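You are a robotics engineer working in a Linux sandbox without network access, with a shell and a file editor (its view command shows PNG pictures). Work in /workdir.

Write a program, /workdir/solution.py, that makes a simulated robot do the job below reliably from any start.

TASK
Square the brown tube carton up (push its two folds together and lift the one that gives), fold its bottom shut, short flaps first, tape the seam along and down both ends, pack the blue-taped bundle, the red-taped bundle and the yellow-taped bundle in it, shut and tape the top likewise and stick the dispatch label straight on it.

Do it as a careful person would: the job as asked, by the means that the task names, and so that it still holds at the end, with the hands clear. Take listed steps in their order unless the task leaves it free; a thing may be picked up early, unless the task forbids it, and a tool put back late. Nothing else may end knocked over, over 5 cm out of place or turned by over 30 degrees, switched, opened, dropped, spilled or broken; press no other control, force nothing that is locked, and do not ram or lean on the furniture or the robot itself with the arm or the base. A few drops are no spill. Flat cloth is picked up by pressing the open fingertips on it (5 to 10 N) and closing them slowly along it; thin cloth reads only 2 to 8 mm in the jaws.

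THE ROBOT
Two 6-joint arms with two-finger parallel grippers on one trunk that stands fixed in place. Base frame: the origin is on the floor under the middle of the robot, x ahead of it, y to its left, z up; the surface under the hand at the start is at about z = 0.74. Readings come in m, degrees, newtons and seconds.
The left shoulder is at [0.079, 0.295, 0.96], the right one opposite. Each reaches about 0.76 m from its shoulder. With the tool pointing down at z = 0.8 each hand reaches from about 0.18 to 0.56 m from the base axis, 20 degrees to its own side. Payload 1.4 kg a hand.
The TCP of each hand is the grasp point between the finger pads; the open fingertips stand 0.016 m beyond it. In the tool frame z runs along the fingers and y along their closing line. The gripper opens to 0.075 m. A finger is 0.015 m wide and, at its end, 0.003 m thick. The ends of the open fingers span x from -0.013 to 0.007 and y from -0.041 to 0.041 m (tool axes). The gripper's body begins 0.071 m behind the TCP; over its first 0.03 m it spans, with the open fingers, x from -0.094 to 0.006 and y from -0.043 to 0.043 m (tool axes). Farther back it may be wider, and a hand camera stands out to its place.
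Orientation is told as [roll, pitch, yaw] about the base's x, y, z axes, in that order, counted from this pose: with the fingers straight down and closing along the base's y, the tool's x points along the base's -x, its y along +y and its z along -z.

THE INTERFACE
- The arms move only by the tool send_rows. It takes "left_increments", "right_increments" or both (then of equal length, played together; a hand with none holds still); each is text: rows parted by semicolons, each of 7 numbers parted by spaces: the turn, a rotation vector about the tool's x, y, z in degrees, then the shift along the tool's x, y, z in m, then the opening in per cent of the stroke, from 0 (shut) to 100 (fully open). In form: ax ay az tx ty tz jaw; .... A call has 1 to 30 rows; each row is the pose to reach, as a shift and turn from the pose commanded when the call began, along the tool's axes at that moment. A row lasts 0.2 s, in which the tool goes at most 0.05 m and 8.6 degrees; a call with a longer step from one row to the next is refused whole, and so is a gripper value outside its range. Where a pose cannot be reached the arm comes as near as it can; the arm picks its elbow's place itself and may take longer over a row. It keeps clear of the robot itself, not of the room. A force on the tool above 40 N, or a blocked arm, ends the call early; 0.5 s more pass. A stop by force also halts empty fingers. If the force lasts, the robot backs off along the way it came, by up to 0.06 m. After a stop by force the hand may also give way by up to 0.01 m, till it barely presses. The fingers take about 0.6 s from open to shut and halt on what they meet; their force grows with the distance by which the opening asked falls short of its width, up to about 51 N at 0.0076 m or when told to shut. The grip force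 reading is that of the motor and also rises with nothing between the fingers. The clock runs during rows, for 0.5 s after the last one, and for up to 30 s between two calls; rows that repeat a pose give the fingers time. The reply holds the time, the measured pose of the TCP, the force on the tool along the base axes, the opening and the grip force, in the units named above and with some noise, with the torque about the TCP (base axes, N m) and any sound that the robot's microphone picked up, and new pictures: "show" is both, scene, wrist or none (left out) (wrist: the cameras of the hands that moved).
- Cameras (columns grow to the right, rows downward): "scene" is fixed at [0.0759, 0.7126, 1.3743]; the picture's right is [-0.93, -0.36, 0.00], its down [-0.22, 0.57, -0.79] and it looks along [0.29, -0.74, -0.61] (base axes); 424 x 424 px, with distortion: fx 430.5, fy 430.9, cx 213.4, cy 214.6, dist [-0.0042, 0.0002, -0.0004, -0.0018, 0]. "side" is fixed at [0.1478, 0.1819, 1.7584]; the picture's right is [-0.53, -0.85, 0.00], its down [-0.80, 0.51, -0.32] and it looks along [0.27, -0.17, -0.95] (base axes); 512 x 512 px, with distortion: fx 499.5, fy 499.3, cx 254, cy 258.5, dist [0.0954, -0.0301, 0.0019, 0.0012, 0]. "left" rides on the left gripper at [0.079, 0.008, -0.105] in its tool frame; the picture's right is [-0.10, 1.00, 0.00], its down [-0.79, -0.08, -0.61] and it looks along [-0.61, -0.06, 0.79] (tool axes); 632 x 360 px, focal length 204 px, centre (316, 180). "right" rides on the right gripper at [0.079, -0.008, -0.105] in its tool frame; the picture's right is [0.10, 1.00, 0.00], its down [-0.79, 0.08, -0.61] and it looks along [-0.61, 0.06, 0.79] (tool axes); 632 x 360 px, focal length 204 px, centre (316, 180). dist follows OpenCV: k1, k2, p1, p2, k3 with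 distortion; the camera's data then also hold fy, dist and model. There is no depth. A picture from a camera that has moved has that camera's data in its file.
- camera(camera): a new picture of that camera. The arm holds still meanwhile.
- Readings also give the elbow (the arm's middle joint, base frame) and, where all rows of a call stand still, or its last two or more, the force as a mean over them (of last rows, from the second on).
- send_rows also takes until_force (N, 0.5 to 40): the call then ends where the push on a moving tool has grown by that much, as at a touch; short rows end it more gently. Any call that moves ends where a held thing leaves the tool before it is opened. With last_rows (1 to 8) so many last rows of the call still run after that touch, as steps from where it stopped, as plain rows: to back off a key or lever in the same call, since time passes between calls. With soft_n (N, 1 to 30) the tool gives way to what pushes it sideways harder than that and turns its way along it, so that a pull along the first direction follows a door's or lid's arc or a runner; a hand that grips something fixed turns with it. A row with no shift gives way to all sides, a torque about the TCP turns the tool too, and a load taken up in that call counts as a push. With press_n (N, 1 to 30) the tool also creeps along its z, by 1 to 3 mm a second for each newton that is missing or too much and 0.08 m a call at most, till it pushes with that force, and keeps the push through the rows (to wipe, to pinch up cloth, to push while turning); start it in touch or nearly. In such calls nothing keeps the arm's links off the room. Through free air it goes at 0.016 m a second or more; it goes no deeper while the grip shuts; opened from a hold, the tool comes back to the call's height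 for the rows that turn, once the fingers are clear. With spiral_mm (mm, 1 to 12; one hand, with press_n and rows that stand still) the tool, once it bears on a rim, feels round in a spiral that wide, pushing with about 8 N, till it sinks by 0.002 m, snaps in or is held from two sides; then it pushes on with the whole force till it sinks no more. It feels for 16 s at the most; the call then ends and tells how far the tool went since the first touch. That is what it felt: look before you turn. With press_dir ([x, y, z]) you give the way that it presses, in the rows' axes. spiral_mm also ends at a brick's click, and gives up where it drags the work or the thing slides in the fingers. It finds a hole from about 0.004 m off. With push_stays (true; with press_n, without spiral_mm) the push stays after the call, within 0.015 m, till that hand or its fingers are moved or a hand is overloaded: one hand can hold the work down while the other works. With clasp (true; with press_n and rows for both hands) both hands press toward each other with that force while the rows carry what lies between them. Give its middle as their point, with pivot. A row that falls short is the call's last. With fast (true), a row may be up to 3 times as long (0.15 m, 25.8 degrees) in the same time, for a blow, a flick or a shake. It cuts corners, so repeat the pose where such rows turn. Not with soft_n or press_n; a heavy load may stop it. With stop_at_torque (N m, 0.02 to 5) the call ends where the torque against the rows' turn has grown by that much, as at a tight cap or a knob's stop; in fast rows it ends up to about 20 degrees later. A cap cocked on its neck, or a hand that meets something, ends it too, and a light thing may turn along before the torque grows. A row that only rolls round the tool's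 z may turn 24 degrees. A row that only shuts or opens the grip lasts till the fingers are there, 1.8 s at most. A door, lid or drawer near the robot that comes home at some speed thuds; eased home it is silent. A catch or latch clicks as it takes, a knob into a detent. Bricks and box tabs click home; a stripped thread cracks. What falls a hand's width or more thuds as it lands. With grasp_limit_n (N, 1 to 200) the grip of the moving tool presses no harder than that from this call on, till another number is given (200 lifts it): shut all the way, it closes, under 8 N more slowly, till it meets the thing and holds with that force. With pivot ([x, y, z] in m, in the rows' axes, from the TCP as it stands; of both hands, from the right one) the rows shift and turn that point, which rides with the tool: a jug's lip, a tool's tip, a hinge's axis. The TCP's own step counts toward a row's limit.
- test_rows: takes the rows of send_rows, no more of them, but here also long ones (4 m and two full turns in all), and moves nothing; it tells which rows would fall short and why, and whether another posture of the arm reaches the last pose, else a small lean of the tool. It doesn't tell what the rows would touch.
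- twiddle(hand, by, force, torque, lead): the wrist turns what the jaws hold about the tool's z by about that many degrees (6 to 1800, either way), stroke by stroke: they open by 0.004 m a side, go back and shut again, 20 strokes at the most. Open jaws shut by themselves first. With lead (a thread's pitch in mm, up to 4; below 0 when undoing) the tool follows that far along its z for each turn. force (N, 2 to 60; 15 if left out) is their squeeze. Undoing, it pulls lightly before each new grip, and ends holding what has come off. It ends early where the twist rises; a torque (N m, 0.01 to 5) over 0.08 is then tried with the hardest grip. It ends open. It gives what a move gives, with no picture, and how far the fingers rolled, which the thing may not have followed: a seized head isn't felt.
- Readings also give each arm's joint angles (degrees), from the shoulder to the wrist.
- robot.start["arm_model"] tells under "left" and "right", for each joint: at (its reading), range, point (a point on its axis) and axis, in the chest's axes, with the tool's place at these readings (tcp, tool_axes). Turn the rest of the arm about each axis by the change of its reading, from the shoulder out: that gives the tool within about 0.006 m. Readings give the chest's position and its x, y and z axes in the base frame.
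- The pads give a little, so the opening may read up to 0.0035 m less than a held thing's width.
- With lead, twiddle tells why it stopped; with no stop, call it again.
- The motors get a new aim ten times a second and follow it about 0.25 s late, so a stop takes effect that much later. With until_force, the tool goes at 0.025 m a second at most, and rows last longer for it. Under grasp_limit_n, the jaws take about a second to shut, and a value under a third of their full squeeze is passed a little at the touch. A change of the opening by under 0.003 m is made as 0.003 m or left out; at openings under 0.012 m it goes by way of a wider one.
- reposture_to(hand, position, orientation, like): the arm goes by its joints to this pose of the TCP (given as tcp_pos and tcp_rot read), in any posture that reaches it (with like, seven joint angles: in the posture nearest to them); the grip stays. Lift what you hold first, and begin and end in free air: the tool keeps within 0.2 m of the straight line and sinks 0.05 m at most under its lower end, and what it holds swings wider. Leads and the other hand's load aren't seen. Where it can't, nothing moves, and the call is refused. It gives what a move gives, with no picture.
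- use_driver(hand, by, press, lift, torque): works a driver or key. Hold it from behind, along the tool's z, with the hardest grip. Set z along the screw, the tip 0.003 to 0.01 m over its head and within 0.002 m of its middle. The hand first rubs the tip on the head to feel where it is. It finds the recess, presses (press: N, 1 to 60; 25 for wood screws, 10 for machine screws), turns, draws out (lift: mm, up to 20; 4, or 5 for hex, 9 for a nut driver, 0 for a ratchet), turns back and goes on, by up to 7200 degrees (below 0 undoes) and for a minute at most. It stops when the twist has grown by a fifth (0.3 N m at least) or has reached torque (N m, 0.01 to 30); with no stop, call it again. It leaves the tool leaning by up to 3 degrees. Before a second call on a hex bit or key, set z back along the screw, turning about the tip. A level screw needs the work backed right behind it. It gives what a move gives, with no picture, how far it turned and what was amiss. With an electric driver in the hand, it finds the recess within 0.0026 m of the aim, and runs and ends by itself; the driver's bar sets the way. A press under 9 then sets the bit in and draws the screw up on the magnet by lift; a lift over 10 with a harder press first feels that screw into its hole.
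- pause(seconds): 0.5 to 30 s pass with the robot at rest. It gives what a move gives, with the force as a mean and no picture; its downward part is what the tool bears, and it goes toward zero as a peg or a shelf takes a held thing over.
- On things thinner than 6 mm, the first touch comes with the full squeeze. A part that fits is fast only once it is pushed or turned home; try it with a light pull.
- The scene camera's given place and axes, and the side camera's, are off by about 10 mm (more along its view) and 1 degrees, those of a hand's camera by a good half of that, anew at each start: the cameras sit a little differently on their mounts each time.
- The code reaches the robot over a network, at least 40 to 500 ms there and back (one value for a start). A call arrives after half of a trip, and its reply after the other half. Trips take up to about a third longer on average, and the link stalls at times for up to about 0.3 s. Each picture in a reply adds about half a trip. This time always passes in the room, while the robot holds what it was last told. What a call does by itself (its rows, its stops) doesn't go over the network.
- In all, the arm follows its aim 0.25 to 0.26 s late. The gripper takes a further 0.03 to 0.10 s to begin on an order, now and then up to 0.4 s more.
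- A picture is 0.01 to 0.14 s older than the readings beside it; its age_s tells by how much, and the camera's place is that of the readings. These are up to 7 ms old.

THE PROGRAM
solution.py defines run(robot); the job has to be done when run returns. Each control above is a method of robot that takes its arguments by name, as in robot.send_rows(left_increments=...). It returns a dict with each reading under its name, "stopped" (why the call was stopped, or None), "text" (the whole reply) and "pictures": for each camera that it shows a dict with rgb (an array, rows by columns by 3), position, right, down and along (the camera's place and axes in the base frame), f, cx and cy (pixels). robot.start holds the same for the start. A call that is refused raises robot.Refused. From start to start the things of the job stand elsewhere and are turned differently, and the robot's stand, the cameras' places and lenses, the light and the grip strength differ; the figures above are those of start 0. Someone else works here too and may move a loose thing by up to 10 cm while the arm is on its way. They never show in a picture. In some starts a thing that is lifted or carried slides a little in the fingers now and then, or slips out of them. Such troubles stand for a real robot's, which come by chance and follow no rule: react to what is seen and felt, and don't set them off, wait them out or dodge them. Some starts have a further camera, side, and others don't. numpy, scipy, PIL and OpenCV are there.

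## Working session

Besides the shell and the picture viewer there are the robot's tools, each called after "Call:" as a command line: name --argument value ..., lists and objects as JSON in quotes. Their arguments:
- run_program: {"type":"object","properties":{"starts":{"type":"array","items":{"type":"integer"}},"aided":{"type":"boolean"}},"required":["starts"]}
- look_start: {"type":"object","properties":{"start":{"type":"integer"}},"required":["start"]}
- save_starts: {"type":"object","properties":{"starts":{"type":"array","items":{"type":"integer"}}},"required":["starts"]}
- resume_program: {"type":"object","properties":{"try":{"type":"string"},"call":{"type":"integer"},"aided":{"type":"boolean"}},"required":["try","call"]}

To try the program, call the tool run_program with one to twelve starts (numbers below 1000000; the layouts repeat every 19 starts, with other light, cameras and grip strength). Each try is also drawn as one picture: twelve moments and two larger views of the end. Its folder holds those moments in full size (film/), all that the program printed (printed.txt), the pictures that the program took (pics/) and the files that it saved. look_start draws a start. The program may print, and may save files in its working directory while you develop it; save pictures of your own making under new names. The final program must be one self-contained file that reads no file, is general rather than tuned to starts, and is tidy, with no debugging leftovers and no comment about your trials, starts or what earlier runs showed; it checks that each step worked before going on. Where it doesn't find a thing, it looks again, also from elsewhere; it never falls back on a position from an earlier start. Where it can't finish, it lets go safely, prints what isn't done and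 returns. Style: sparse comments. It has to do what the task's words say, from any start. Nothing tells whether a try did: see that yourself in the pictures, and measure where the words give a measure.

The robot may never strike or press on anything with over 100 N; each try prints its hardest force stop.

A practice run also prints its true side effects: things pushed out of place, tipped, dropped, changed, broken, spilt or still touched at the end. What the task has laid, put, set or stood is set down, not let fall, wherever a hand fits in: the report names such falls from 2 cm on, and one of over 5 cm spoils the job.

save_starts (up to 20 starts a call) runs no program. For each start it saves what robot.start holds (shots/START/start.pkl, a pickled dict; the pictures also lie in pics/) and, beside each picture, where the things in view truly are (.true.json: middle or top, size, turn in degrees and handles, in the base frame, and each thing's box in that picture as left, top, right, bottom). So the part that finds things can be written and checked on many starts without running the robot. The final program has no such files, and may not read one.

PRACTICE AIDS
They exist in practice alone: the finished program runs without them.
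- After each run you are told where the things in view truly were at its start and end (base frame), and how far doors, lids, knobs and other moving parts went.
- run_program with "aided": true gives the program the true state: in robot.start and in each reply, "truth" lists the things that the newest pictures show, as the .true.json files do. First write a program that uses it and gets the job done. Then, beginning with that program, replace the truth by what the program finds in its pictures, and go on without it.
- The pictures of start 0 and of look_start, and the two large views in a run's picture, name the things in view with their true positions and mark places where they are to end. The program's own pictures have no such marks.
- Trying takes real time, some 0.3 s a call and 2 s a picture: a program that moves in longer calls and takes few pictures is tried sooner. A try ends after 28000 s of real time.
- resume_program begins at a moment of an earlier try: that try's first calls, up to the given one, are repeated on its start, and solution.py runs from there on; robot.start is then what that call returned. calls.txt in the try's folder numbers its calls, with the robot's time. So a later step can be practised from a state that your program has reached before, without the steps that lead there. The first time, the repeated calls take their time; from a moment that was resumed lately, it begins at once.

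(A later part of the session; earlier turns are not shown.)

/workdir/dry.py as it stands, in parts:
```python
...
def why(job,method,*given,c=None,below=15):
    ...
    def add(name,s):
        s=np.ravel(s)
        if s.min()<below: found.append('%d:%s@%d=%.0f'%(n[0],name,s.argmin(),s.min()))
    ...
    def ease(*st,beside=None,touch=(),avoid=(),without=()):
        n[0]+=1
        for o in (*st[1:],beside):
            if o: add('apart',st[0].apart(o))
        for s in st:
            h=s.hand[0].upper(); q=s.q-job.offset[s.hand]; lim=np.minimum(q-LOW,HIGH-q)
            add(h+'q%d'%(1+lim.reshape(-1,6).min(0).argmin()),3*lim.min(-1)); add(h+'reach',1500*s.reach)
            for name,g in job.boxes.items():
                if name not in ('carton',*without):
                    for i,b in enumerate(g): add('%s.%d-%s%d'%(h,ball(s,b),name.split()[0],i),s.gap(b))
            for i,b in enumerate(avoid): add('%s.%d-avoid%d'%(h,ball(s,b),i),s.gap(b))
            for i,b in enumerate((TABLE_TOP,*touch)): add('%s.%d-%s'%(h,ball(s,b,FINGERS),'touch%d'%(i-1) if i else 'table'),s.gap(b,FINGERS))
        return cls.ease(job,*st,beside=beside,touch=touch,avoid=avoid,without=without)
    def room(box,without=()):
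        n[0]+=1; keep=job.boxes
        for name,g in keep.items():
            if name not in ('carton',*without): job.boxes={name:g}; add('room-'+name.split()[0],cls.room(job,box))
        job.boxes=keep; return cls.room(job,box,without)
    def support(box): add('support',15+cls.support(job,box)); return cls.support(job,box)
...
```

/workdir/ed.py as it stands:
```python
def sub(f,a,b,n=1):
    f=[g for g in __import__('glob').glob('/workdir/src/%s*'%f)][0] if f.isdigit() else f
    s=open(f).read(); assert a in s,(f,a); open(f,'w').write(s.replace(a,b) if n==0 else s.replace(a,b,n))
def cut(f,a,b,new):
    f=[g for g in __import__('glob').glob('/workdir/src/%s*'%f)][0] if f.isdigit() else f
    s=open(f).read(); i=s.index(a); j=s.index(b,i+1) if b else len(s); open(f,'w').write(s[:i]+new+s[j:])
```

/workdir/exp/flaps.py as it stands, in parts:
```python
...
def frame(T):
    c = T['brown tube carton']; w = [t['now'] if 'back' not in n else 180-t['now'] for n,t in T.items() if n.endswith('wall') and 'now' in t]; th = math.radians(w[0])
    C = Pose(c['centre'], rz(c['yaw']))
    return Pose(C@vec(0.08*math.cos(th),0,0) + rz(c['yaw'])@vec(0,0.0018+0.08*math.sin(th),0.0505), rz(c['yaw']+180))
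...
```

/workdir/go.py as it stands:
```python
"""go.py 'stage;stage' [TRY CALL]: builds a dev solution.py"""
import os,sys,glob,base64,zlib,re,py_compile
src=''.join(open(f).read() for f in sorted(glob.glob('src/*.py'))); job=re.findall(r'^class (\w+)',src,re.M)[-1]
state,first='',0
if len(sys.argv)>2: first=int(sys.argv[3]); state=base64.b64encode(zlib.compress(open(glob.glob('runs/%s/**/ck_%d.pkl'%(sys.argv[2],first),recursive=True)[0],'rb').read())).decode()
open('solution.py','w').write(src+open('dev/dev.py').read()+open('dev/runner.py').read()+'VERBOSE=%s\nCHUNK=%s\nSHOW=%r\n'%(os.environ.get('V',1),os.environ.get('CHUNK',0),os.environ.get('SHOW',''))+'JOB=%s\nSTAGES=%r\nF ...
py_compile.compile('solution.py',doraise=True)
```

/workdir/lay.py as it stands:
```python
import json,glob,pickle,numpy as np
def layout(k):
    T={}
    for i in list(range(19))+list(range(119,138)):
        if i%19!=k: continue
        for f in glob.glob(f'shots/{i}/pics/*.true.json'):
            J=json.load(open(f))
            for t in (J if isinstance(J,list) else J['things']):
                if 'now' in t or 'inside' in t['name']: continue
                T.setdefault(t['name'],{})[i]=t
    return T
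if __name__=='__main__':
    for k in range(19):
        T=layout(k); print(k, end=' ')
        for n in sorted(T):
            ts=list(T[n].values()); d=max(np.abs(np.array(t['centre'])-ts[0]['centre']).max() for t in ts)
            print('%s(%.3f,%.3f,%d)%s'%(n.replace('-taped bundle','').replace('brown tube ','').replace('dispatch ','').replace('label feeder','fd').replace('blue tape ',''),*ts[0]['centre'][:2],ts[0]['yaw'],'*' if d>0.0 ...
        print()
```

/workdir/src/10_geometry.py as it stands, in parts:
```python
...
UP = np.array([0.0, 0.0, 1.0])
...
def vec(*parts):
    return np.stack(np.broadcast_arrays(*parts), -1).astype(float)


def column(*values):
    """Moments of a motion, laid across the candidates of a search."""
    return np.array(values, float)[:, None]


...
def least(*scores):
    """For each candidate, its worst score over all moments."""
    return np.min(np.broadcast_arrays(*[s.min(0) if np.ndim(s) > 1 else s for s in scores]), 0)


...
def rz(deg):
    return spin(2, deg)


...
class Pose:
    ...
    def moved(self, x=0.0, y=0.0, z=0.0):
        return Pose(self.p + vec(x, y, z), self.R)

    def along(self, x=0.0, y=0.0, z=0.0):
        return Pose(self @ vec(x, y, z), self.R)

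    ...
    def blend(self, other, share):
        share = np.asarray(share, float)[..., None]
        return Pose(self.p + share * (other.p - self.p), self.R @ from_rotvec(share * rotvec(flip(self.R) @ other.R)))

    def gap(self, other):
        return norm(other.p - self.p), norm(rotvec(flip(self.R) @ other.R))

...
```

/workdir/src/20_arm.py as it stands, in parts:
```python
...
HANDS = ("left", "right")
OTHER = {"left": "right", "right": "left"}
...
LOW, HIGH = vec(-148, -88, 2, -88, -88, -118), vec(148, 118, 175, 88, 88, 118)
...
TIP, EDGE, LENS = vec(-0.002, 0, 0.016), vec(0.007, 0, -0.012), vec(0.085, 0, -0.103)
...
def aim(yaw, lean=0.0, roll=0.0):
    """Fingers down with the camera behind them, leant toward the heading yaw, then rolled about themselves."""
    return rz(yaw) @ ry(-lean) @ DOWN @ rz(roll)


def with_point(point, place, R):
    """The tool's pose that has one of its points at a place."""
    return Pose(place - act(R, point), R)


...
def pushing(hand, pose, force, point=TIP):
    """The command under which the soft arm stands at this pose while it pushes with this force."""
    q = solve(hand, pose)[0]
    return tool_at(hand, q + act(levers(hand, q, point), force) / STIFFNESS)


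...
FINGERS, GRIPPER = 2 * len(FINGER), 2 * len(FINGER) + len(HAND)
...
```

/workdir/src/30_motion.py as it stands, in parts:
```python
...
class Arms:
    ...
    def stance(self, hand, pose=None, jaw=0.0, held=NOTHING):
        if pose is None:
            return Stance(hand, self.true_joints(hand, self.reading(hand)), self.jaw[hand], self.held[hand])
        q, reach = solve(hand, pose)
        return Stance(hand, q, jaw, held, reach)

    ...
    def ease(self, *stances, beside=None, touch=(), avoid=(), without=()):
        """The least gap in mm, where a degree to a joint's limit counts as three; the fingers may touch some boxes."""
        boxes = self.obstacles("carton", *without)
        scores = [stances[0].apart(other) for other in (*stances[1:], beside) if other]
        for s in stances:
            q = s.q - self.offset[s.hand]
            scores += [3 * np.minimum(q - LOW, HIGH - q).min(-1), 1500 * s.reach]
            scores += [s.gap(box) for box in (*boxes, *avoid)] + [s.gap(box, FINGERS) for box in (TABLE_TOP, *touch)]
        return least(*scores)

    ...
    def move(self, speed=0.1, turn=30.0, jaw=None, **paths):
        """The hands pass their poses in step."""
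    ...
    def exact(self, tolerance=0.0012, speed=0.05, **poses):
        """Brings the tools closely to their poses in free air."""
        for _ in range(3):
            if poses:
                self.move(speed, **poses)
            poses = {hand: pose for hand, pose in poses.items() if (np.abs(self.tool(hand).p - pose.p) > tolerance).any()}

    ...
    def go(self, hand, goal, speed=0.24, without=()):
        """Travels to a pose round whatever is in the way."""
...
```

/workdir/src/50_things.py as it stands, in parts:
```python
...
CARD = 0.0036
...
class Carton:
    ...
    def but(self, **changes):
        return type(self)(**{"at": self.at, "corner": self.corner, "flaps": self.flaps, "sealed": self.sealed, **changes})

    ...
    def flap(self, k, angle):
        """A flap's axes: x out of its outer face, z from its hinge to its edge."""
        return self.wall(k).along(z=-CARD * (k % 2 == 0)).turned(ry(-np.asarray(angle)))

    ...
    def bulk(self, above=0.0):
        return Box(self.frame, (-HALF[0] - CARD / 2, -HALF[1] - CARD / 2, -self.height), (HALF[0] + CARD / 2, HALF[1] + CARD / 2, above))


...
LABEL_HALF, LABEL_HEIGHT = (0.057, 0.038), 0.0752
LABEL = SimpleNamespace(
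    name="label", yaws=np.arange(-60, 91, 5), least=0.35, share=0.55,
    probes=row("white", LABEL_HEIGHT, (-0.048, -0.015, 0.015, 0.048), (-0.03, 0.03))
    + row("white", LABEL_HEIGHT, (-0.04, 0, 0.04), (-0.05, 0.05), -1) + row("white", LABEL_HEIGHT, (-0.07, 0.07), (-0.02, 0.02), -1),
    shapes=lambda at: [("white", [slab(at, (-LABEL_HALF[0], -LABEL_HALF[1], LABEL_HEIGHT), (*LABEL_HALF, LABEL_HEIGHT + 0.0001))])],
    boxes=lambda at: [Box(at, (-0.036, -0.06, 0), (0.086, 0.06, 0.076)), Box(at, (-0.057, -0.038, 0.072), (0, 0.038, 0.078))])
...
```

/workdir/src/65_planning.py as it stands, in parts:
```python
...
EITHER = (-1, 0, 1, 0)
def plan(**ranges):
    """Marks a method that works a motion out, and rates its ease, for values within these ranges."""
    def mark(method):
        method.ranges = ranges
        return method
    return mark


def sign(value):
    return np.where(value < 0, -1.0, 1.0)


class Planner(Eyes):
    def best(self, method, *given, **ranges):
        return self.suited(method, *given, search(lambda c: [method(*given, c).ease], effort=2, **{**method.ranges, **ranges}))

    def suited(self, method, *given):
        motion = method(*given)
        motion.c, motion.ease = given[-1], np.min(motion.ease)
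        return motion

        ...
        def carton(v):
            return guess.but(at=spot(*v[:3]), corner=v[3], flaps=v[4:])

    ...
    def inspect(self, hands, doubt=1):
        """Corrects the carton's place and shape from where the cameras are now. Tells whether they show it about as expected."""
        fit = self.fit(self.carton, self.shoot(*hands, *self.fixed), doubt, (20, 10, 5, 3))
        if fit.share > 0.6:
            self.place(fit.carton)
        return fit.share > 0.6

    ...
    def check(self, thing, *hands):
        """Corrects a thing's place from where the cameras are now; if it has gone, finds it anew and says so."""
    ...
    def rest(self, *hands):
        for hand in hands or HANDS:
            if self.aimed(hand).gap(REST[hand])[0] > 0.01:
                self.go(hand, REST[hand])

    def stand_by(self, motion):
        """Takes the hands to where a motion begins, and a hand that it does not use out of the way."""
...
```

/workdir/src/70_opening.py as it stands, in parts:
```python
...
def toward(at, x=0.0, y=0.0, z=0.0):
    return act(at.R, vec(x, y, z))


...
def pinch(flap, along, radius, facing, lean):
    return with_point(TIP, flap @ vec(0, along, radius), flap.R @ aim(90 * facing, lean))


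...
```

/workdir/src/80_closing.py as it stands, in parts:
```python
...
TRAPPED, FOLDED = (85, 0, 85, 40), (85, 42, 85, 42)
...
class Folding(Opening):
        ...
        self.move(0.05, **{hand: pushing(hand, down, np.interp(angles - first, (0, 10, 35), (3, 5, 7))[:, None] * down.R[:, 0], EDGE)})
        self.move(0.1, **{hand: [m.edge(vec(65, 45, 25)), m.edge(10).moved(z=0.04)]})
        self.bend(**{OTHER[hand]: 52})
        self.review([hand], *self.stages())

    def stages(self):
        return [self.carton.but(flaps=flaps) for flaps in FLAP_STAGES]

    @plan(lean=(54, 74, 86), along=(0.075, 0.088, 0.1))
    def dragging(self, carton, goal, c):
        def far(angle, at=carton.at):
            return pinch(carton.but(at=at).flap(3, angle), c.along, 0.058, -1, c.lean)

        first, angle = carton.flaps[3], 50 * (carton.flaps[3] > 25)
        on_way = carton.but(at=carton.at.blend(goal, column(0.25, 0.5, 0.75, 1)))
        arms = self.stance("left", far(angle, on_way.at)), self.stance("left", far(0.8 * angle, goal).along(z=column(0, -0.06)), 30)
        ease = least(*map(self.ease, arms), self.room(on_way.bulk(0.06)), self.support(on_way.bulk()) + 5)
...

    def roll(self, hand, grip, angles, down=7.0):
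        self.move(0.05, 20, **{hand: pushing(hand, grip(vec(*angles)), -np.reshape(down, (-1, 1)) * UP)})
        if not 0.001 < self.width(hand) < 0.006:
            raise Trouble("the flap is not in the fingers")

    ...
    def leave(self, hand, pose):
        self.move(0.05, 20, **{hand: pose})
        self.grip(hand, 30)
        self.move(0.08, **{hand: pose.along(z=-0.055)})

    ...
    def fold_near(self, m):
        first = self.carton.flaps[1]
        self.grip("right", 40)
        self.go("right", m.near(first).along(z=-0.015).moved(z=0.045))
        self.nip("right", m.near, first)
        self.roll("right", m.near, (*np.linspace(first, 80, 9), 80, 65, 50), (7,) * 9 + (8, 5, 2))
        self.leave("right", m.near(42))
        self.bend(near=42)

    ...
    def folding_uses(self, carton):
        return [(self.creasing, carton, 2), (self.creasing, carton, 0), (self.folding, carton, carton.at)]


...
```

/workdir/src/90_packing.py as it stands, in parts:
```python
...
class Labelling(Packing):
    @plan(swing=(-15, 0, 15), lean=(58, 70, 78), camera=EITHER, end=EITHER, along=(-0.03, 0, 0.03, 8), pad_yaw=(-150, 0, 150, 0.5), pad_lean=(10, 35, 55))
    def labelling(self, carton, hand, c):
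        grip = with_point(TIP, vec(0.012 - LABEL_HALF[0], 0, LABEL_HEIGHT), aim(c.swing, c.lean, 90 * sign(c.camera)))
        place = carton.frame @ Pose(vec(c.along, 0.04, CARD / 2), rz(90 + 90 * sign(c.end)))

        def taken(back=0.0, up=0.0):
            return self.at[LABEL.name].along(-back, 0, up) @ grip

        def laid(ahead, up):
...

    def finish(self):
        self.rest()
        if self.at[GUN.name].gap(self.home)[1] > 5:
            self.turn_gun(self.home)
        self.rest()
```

```bash
cd /workdir; python3 - <<'E'
from ed import *
cut('80','    @plan(lean=(54, 74, 86), along=(0.075, 0.088, 0.1))','    def roll(self','''    def far_grip(self, carton, c):
        return lambda angle, at=carton.at: pinch(carton.but(at=at).flap(3, angle), c.along, 0.058, -1, c.lean)

    @plan(lean=(54, 74, 86), along=(0.075, 0.088, 0.1))
    def dragging(self, carton, goal, c):
        far, angle = self.far_grip(carton, c), 50 * (carton.flaps[3] > 25)
        on_way = carton.but(at=carton.at.blend(goal, column(0.25, 0.5, 0.75, 1)))
        arms = self.stance("left", far(angle, on_way.at)), self.stance("left", far(0.8 * angle, goal).along(z=column(0, -0.045)), 30)
        return SimpleNamespace(ease=least(*map(self.ease, arms), self.room(on_way.bulk(0.06)), self.support(on_way.bulk()) + 5))

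    @plan(**dragging.ranges, swing=(-5, 0, 15), near_lean=(54, 74, 86), near_along=(0.075, 0.088, 0.1))
    def folding(self, carton, goal, c):
        def across(angle, lean, out=0.0):
            return with_point(LENS, carton.flap(2, angle).moved(z=CARD) @ vec(0.002 + out, -0.015, 0.058), carton.frame.R @ aim(c.swing, lean))

        def near(angle):
            return pinch(carton.flap(1, angle), c.near_along, 0.058, -1, c.near_lean)

        far, first = self.far_grip(carton, c), carton.flaps[3]
        away = across(90, 46).moved(*np.moveaxis(toward(carton.at, column(0, -0.05), column(0.015, 0.03), column(0.03, 0.1)), -1, 0))
        ready = {"left": (far(first).along(z=-0.045), 40)}
        eases = [self.ease(self.stance("left", far(first).along(z=column(-0.045, 0)), 40))]
        if goal is not None:
            eases += [self.dragging(carton.but(flaps=TRAPPED), goal, c).ease]
        if first < 25:
            right = self.stance("right", across(column(40, 70, 100, 100), column(72, 78, 40, 40), column(0.035, 0, 0, 0)))
            eases += [self.ease(self.stance("left", far(column(0, 0, 0, 40))), right) + 8, self.ease(self.stance("right", away)), self.ease(self.stance("left", far(80)))]
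            ready["right"] = (across(carton.flaps[2] - 8, 72, 0.03), 0)
        if carton.flaps[1] < 25:
            right = near(column(0, 0, 40, 80, 42)).along(z=column(-0.045, 0, 0, 0, -0.045))
            eases += [self.ease(self.stance("right", right, 20), self.stance("left", far(48)))]
        return SimpleNamespace(ease=least(*eases), far=far, near=near, across=across, away=away, ready=ready)

''')
sub('80','m.near(first).along(z=-0.015).moved(z=0.045)','m.near(first).along(z=-0.045)')
sub('80','pose.along(z=-0.055)','pose.along(z=-0.045)')
sub('80','(self.folding, carton, carton.at)]','(self.folding, carton, None)]')
sub('30','3 * np.minimum(q - LOW, HIGH - q).min(-1), 1500 * s.reach]','5 + 3 * np.minimum(q - LOW, HIGH - q).min(-1), 4 + 1500 * s.reach]')
sub('dry.py','3*lim.min(-1)); add(h+\'reach\',1500*s.reach)','5+3*lim.min(-1)); add(h+\'reach\',4+1500*s.reach)')
cut('90','    @plan(swing=(-15, 0, 15), lean=(58','    def finish(','''    @plan(swing=(-35, 0, 35, 8), lean=(58, 70, 80), camera=EITHER, end=EITHER, along=(-0.04, 0, 0.04, 8), pad_yaw=(-180, 0, 180, 0), pad_lean=(5, 35, 65))
    def labelling(self, carton, hand, c):
        grip = with_point(TIP, vec(0.012 - LABEL_HALF[0], 0, LABEL_HEIGHT), aim(c.swing, c.lean, 90 * sign(c.camera)))
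        place = carton.frame @ Pose(vec(c.along, 0.04, CARD / 2), rz(90 + 90 * sign(c.end)))

        def taken(back=0.0, up=0.0):
            return self.at[LABEL.name].along(-back, 0, up) @ grip

        def laid(ahead, up):
            return place @ with_point(TIP, vec(0.007 - LABEL_HALF[0] + ahead, 0, up), aim(c.swing, c.lean - 5, 90 * sign(c.camera)))

        def pad(up):
            return place @ with_point(TIP, vec(0.025, 0, up), aim(c.pad_yaw, c.pad_lean))

        taking = self.stance(hand, taken(column(0.035, 0, 0.04), column(0.01, 0, 0.07)), 35)
        laying = self.stance(hand, laid(column(0.02, 0, -0.04), column(0.09, 0.006, 0.025)))
        ease = least(self.ease(taking, avoid=[carton.bulk()], without=[LABEL.name]), 10 + laying.gap(carton.bulk(), FINGERS),
                     self.ease(laying, self.stance(OTHER[hand], pad(column(0.09, 0, 0)), 30)))
        return SimpleNamespace(ease=ease, taken=taken, laid=laid, pad=pad, place=place, ready={hand: (taken(0.035, 0.01), 35)})

    def stick(self):
        hand = max(HANDS, key=lambda hand: self.best(self.labelling, self.carton, hand).ease)
        other, m = OTHER[hand], self.best(self.labelling, self.carton, hand)
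        self.stand_by(m)
        self.check(LABEL, hand)
        self.exact(**{hand: m.taken()})
        self.grip(hand, 0)
        self.move(0.06, **{hand: m.taken(vec(0.01, 0.04, 0.05), vec(0.015, 0.07, 0.12))})
        self.go(hand, m.laid(0.02, 0.09), 0.15)
        self.grip(other, 30)
        self.go(other, m.pad(0.09))
        self.inspect(HANDS)
        m = self.suited(self.labelling, self.carton, hand, m.c)
        self.move(0.04, **{hand: m.laid(vec(0.017, 0.012, 0.006, 0), vec(0.06, 0.04, 0.02, 0.006))})
        self.move(0.06, **{other: [m.pad(0.03), m.pad(0.004), pushing(other, m.pad(0), -5 * UP)]})
        self.grip(hand, 20)
        self.move(0.04, **{hand: m.laid(vec(-0.025, -0.04), vec(0.012, 0.025))})
        self.rest(hand)
        self.move(0.06, **{other: [m.pad(0.003), m.pad(0.06)]})
        self.wipe(m.place)

    @plan(turn=(-25, 0, 25), end=EITHER, lean=(-10, 20, 55))
    def wiping(self, carton, hand, place, c):
        def pad(along, up):
            return place @ with_point(TIP, vec(along, 0, up), aim(90 + 90 * sign(c.end) + c.turn, c.lean))

        arm = self.stance(hand, pad(column(0.02, -0.05, 0.05), column(0.05, 0, 0)), 75)
        return SimpleNamespace(ease=self.ease(arm), pad=pad, ready={hand: (pad(0.02, 0.05), 30)})

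    def wipe(self, place):
        hand = max(HANDS, key=lambda hand: self.best(self.wiping, self.carton, hand, place).ease)
        m = self.best(self.wiping, self.carton, hand, place)
        self.stand_by(m)
        for jaw in (25, 70):
            self.move(0.06, jaw={hand: jaw}, **{hand: [m.pad(0.02, 0.012), m.pad(0.02, 0.003)]})
            self.move(0.05, **{hand: [pushing(hand, m.pad(vec(0.02, 0.048, -0.048), 0), -5 * UP), m.pad(-0.048, 0.012)]})
        self.move(0.08, **{hand: m.pad(0.02, 0.07)})
        self.inspect([hand])

''')
E
python3 go.py 'job.__dict__.update(home=spot(0.493,-0.498,5));turn_over;job.stand_up(job.packing);pack;close;tape;stick;finish' 101_start5 467; export OMP_NUM_THREADS=1; (python3 t3.py 10 3 0 8 9 12 13 14 11 > v/a.txt 2>&1 &)
```

```text
(no output)
```

Call:
resume_program --try "101_start5" --call 467 --aided true

```text
start 5: the program ran to its end; ended at 1320 s after 244 calls; force stops 0; side effects: tc label is still touched; picture: runs/102_start5/film.png
truly, at the start (base frame, m): brown tube carton middle [0.46, -0.09, 0.742], turned -90.0 degrees; blue-taped bundle middle [0.435, 0.068, 0.758], turned 86.0 degrees; brown tube carton inside top [0.415, -0.09, 0.823], turned -90.0 degrees; red-taped bundle middle [0.426, 0.141, 0.758], turned -94.0 degrees; yellow-taped bundle middle [0.574, 0.281, 0.758], turned -51.0 degrees; dispatch label middle [0.685, -0.3, 0.815], turned -90.0 degrees; brown tube carton front bottom flap middle [0.369, -0.09, 0.742], turned to 0.0 degrees (shut 90.0, open 0.0); brown tube carton left bottom flap middle [0.373, -0.05, 0.748], turned to 0.0 degrees (shut 90.0, open 0.0); brown tube carton back bottom flap middle [0.369, -0.25, 0.751], turned to 0.0 degrees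 (shut 90.0, open 0.0); brown tube carton left wall middle [0.46, -0.05, 0.748], turned to 2.0 degrees (shut 90.0, open 0.0); brown tube carton back wall middle [0.46, -0.25, 0.751], turned to 178.0 degrees (shut 90.0, open 0.0); brown tube carton front top flap middle [0.551, -0.09, 0.742], turned to 0.0 degrees (shut 90.0, open 0.0); brown tube carton left top flap middle [0.547, -0.05, 0.748], turned to 0.0 degrees (shut 90.0, open 0.0); brown tube carton back top flap middle [0.551, -0.25, 0.751], turned to 0.0 degrees (shut 90.0, open 0.0); leaflet middle [0.0, 0.799, 0.873], turned 0.0 degrees
truly, at the end (base frame, m): brown tube carton middle [0.427, -0.087, 0.792], turned 146.0 degrees; dispatch label middle [0.45, -0.056, 0.846], turned -124.0 degrees; brown tube carton front top flap middle [0.45, -0.053, 0.843], turned to 90.2 degrees (shut 90.0, open 0.0); brown tube carton right top flap middle [0.406, 0.027, 0.839], turned to 89.9 degrees (shut 90.0, open 0.0); brown tube carton left top flap middle [0.54, -0.065, 0.839], turned to 89.9 degrees (shut 90.0, open 0.0); brown tube carton back top flap middle [0.496, 0.015, 0.843], turned to 90.1 degrees (shut 90.0, open 0.0); brown tube carton right wall middle [0.372, 0.05, 0.792], turned to 89.7 degrees (shut 90.0, open 0.0); brown tube carton left wall middle [0.573, -0.088, 0.792], turned to 89.7 degrees (shut 90.0, open 0.0); brown tube carton back wall middle [0.519, 0.049, 0.792], turned to 90.3 degrees (shut 90.0, open 0.0); brown tube carton back bottom flap middle [0.496, 0.015, 0.742], turned to 90.0 degrees (shut 90.0, open 0.0); leaflet middle [0.824, 0.01, 0.873], turned -90.0 degrees; label feeder middle [0.711, -0.3, 0.777], turned -90.0 degrees; blue tape gun middle [0.44, -0.454, 0.769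], turned 56.0 degrees
truly, parts that move: brown tube carton front bottom flap turns from 90 (shut) to 0 (open) degrees: 0 at the start, 0 to 90.3 on the way, 90 at the end; brown tube carton left bottom flap turns from 90 (shut) to 0 (open) degrees: 0 at the start, 0 to 135.1 on the way, 89.7 at the end; brown tube carton back bottom flap turns from 90 (shut) to 0 (open) degrees: 0 at the start, 0 to 90.3 on the way, 90 at the end; brown tube carton left wall turns from 90 (shut) to 0 (open) degrees: 2 at the start, 2 to 90.1 on the way, 89.7 at the end; brown tube carton back wall turns from 90 (shut) to 0 (open) degrees: 178 at the start, 89.9 to 178 on the way, 90.3 at the end; brown tube carton front top flap turns from 90 (shut) to 0 (open) degrees: 0 at the start, -4.7 to 90.3 on the way, 90.2 at the end; brown tube carton left top flap turns from 90 (shut) to 0 (open) degrees: 0 at the start, 0 to 101.5 on the way, 89.9 at the end; brown tube carton back top flap turns from 90 (shut) to 0 (open) degrees: 0 at the start, -2.4 to 90.3 on the way, 90.1 at the end
TROUBLE stick no way for the right hand
```

```bash
cd /workdir && ls runs | tail -5 && cat v/a.txt | tail -80
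```

```text
098_start5
099_start5
100_start5
101_start5
102_start5
10 sq (0.34 0.20 -89) 6 
    squaring 5 [left_tilt=19.7 left_camera=-0.00112 right_tilt=14.6 right_camera=0.657 lean=18.9] 1:L.20-trunk0@0=12 1:L.23-blue0@4=9 1:L.23-red0@4=8 1:L.17-table@4=12 2:L.15-blue0@0=6 2:L.23-red0@0=5 3:Rreach@0=5 
  fold (0.36 0.02 87) 20 tape (0.35 -0.17 118) 20 gun (0.28 -0.49 59) 56 topple (0.34 -0.12 178) -5 
    shifting -5 [swing=39.6 left_lean=53 right_lean=30] 1:Lreach@0=-5 1:R.20-trunk3@0=-5 
  fold (0.37 -0.02 76) 5 
    folding 4 [lean=72.4 along=0.0831 swing=-0.223 near_lean=73.2 near_along=0.0886] 1:Lq4@0=4 2:apart@3=1 4:Lq4@0=4 5:Rq5@3=8 
  tape (0.36 -0.16 115) 16 label right (0.36 -0.16 115) -11 
    labelling -11 [swing=0.349 lean=58 camera=0.906 end=-0.987 along=-0.00021 pad_yaw=175 pad_lean=35.4] 1:R.16-avoid0@0=-11 2:Rq4@0=-11 
  back (0.34 -0.50 5) 51 74s
3 sq (0.47 0.13 -70) 12 fold (0.36 0.01 85) 20 tape (0.45 0.14 169) -77 
    dragging -77 [lean=74 along=0.088] 1:L.24-trunk2@2=-13 3:support@0=-67 
  gun (0.57 -0.16 76) -58 
    turning -58 [along=-0.1 lean=50] 1:Rreach@0=-63 1:R.20-table@1=10 4:support@0=-40 
  topple (0.46 0.10 177) 10 
  fold (0.40 0.02 83) 5 
    folding 4 [lean=72.7 along=0.0829 swing=0.353 near_lean=73.2 near_along=0.088] 1:Lq4@0=4 2:apart@3=2 4:Lq4@0=4 5:Rq5@3=8 
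  tape (0.56 0.18 148) -36 
    taping 8 [lean=12 astride_swing=-2.37 astride_lean=44.9 aside_at=0.0472 aside_swing=65.7 aside_lean=61.7] 1:Rreach@0=11 2:apart@2=8 
    dragging -36 [lean=74 along=0.088] 3:room-tape@0=12 3:room-label@0=14 3:support@0=-26 
  label left (0.56 0.18 148) -25 
    labelling -25 [swing=-17.7 lean=59.9 camera=0.106 end=0.326 along=0.00182 pad_yaw=68.4 pad_lean=44.6] 1:Lreach@1=-1 1:L.16-avoid0@1=-25 2:Lq6@2=-5 2:Rreach@0=-14 
  back (0.78 -0.09 53) -58 
    turning -58 [along=-0.1 lean=50] 1:Rreach@5=-63 1:R.20-table@4=10 
  75s
0 sq (0.34 0.11 -96) -2 
    cracking -2 [end=0.264 pin_at=0.00728 pin_turn=57.8 pin_tilt=7.95 camera=0.3 swing=-23.4 lean=38.2] 1:L.23-leaflet0@0=-2 1:R.5-label0@1=-0 1:R.5-label1@0=-2 2:L.23-leaflet0@0=-2 3:room-trunk@0=12 
  fold (0.37 0.03 88) 19 tape (0.39 0.12 173) 31 gun (0.31 -0.44 64) 67 topple (0.37 -0.05 -177) 50 fold (0.42 0.05 86) 4 
    folding 3 [lean=70.8 along=0.0813 swing=-0.241 near_lean=74.2 near_along=0.0878] 1:Lq4@0=3 2:apart@3=-2 4:Lq4@0=3 5:Rq5@3=7 
  tape (0.40 -0.05 137) 3 
    taping -3 [lean=5.41 astride_swing=6.98 astride_lean=44.1 aside_at=0.0293 aside_swing=41.2 aside_lean=60.5] 1:R.23-label0@1=2 2:apart@2=-3 2:Rq4@3=7 2:R.20-trunk0@3=10 2:R.37-trunk1@3=3 
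  label right (0.40 -0.05 137) 21 back (0.34 -0.45 5) 57 75s
8 sq (0.34 0.16 -94) 12 fold (0.37 0.03 87) 19 tape (0.41 0.08 168) 35 gun (0.34 -0.37 65) 55 topple (0.35 -0.07 176) 50 fold (0.39 0.01 81) 5 
    folding 4 [lean=72.1 along=0.0824 swing=0.67 near_lean=74.1 near_along=0.0878] 1:Lq4@0=4 2:apart@3=1 4:Lq4@0=4 5:Rq5@3=8 
  tape (0.42 0.03 161) 14 label right (0.42 0.03 161) 24 back (0.34 -0.40 5) 18 72s
9 sq (0.35 0.08 -88) 12 fold (0.35 0.01 85) 20 tape (0.37 -0.23 134) 31 topple (0.36 -0.13 179) 40 fold (0.40 0.01 80) 5 
    folding 4 [lean=70.9 along=0.0817 swing=-0.0998 near_lean=74.9 near_along=0.0877] 1:Lq4@0=4 2:apart@3=-1 4:Lq4@0=4 5:Rq5@3=10 
  tape (0.37 -0.18 121) 22 label right (0.37 -0.18 121) 19 back (0.34 -0.60 5) 75 75s
12 sq (0.35 0.10 -88) 12 fold (0.35 0.02 86) 20 tape (0.38 -0.19 139) 31 topple (0.38 -0.13 179) 43 fold (0.41 0.02 83) 5 
    folding 4 [lean=71.2 along=0.0816 swing=-0.0742 near_lean=73.6 near_along=0.0875] 1:Lq4@0=4 2:apart@3=-1 4:Lq4@0=4 5:Rq5@3=8 
  tape (0.39 -0.17 124) 22 label right (0.39 -0.17 124) 19 back (0.34 -0.60 5) 66 76s
13 sq (0.35 0.09 -89) 12 fold (0.36 0.03 87) 20 tape (0.36 -0.23 134) 30 topple (0.36 -0.12 179) 40 fold (0.41 0.02 83) 4 
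    folding 3 [lean=70.8 along=0.0823 swing=0.26 near_lean=73.4 near_along=0.088] 1:Lq4@0=3 2:apart@3=-0 4:Lq4@0=3 5:Rq5@3=8 
  tape (0.38 -0.17 117) 22 label right (0.38 -0.17 117) 19 back (0.34 -0.60 5) 70 66s
14 sq (0.33 0.07 -90) 12 fold (0.35 0.00 83) 21 tape (0.41 -0.20 129) 39 gun (0.33 -0.48 44) 56 topple (0.35 -0.20 172) 37 fold (0.39 -0.00 79) 5 
    folding 4 [lean=71.2 along=0.0819 swing=0.0835 near_lean=73.8 near_along=0.0884] 1:Lq4@0=4 2:apart@3=-1 4:Lq4@0=4 5:Rq5@3=9 
  tape (0.39 -0.17 125) 22 label right (0.39 -0.17 125) 7 
    labelling 7 [swing=-17.7 lean=58.1 camera=0.779 end=-0.634 along=0.0308 pad_yaw=-180 pad_lean=41.8] 1:R.16-avoid0@0=7 2:Rq4@2=7 
  back (0.34 -0.48 5) 62 73s
11 sq (0.48 0.12 -71) 12 fold (0.35 0.01 85) 20 tape (0.46 0.14 168) -109 
    dragging -109 [lean=74 along=0.088] 1:L.24-trunk2@2=-8 3:support@0=-99 
  gun (0.55 -0.08 82) -34 
    turning -34 [along=-0.1 lean=50] 1:Rreach@0=-39 1:R.20-table@4=10 4:support@0=-17 
  topple (0.47 0.10 -179) -22 
    toppling -1 [swing=50 left_lean=60.2 camera=-0.524 right_lean=67.2] 1:L.13-leaflet0@4=-1 1:Rreach@2=-1 2:room-tape@0=-1 2:room-leaflet@0=7 
    shifting -22 [swing=10 left_lean=50 right_lean=55] 2:room-tape@0=0 2:support@0=-12 
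  fold (0.39 0.01 80) 4 
    folding 2 [lean=71.2 along=0.0821 swing=0.0337 near_lean=74.4 near_along=0.0878] 1:Lq4@0=2 2:apart@3=-1 4:Lq4@0=2 5:Rq5@3=11 
  tape (0.59 0.13 144) -82 
    dragging -82 [lean=74 along=0.088] 3:room-tape@0=-50 3:room-label@0=-16 3:support@0=-72 
  label left (0.59 0.13 144) -41 
    labelling -41 [swing=-12.5 lean=58 camera=-0.0962 end=0.866 along=-0.000336 pad_yaw=61.5 pad_lean=40.3] 1:Lq6@2=-40 1:L.1-avoid0@1=-41 2:Rreach@0=-39 
  back (0.78 -0.07 50) -34 
    turning -34 [along=-0.1 lean=50] 1:Rreach@5=-39 1:R.20-table@1=10 
  73s
```

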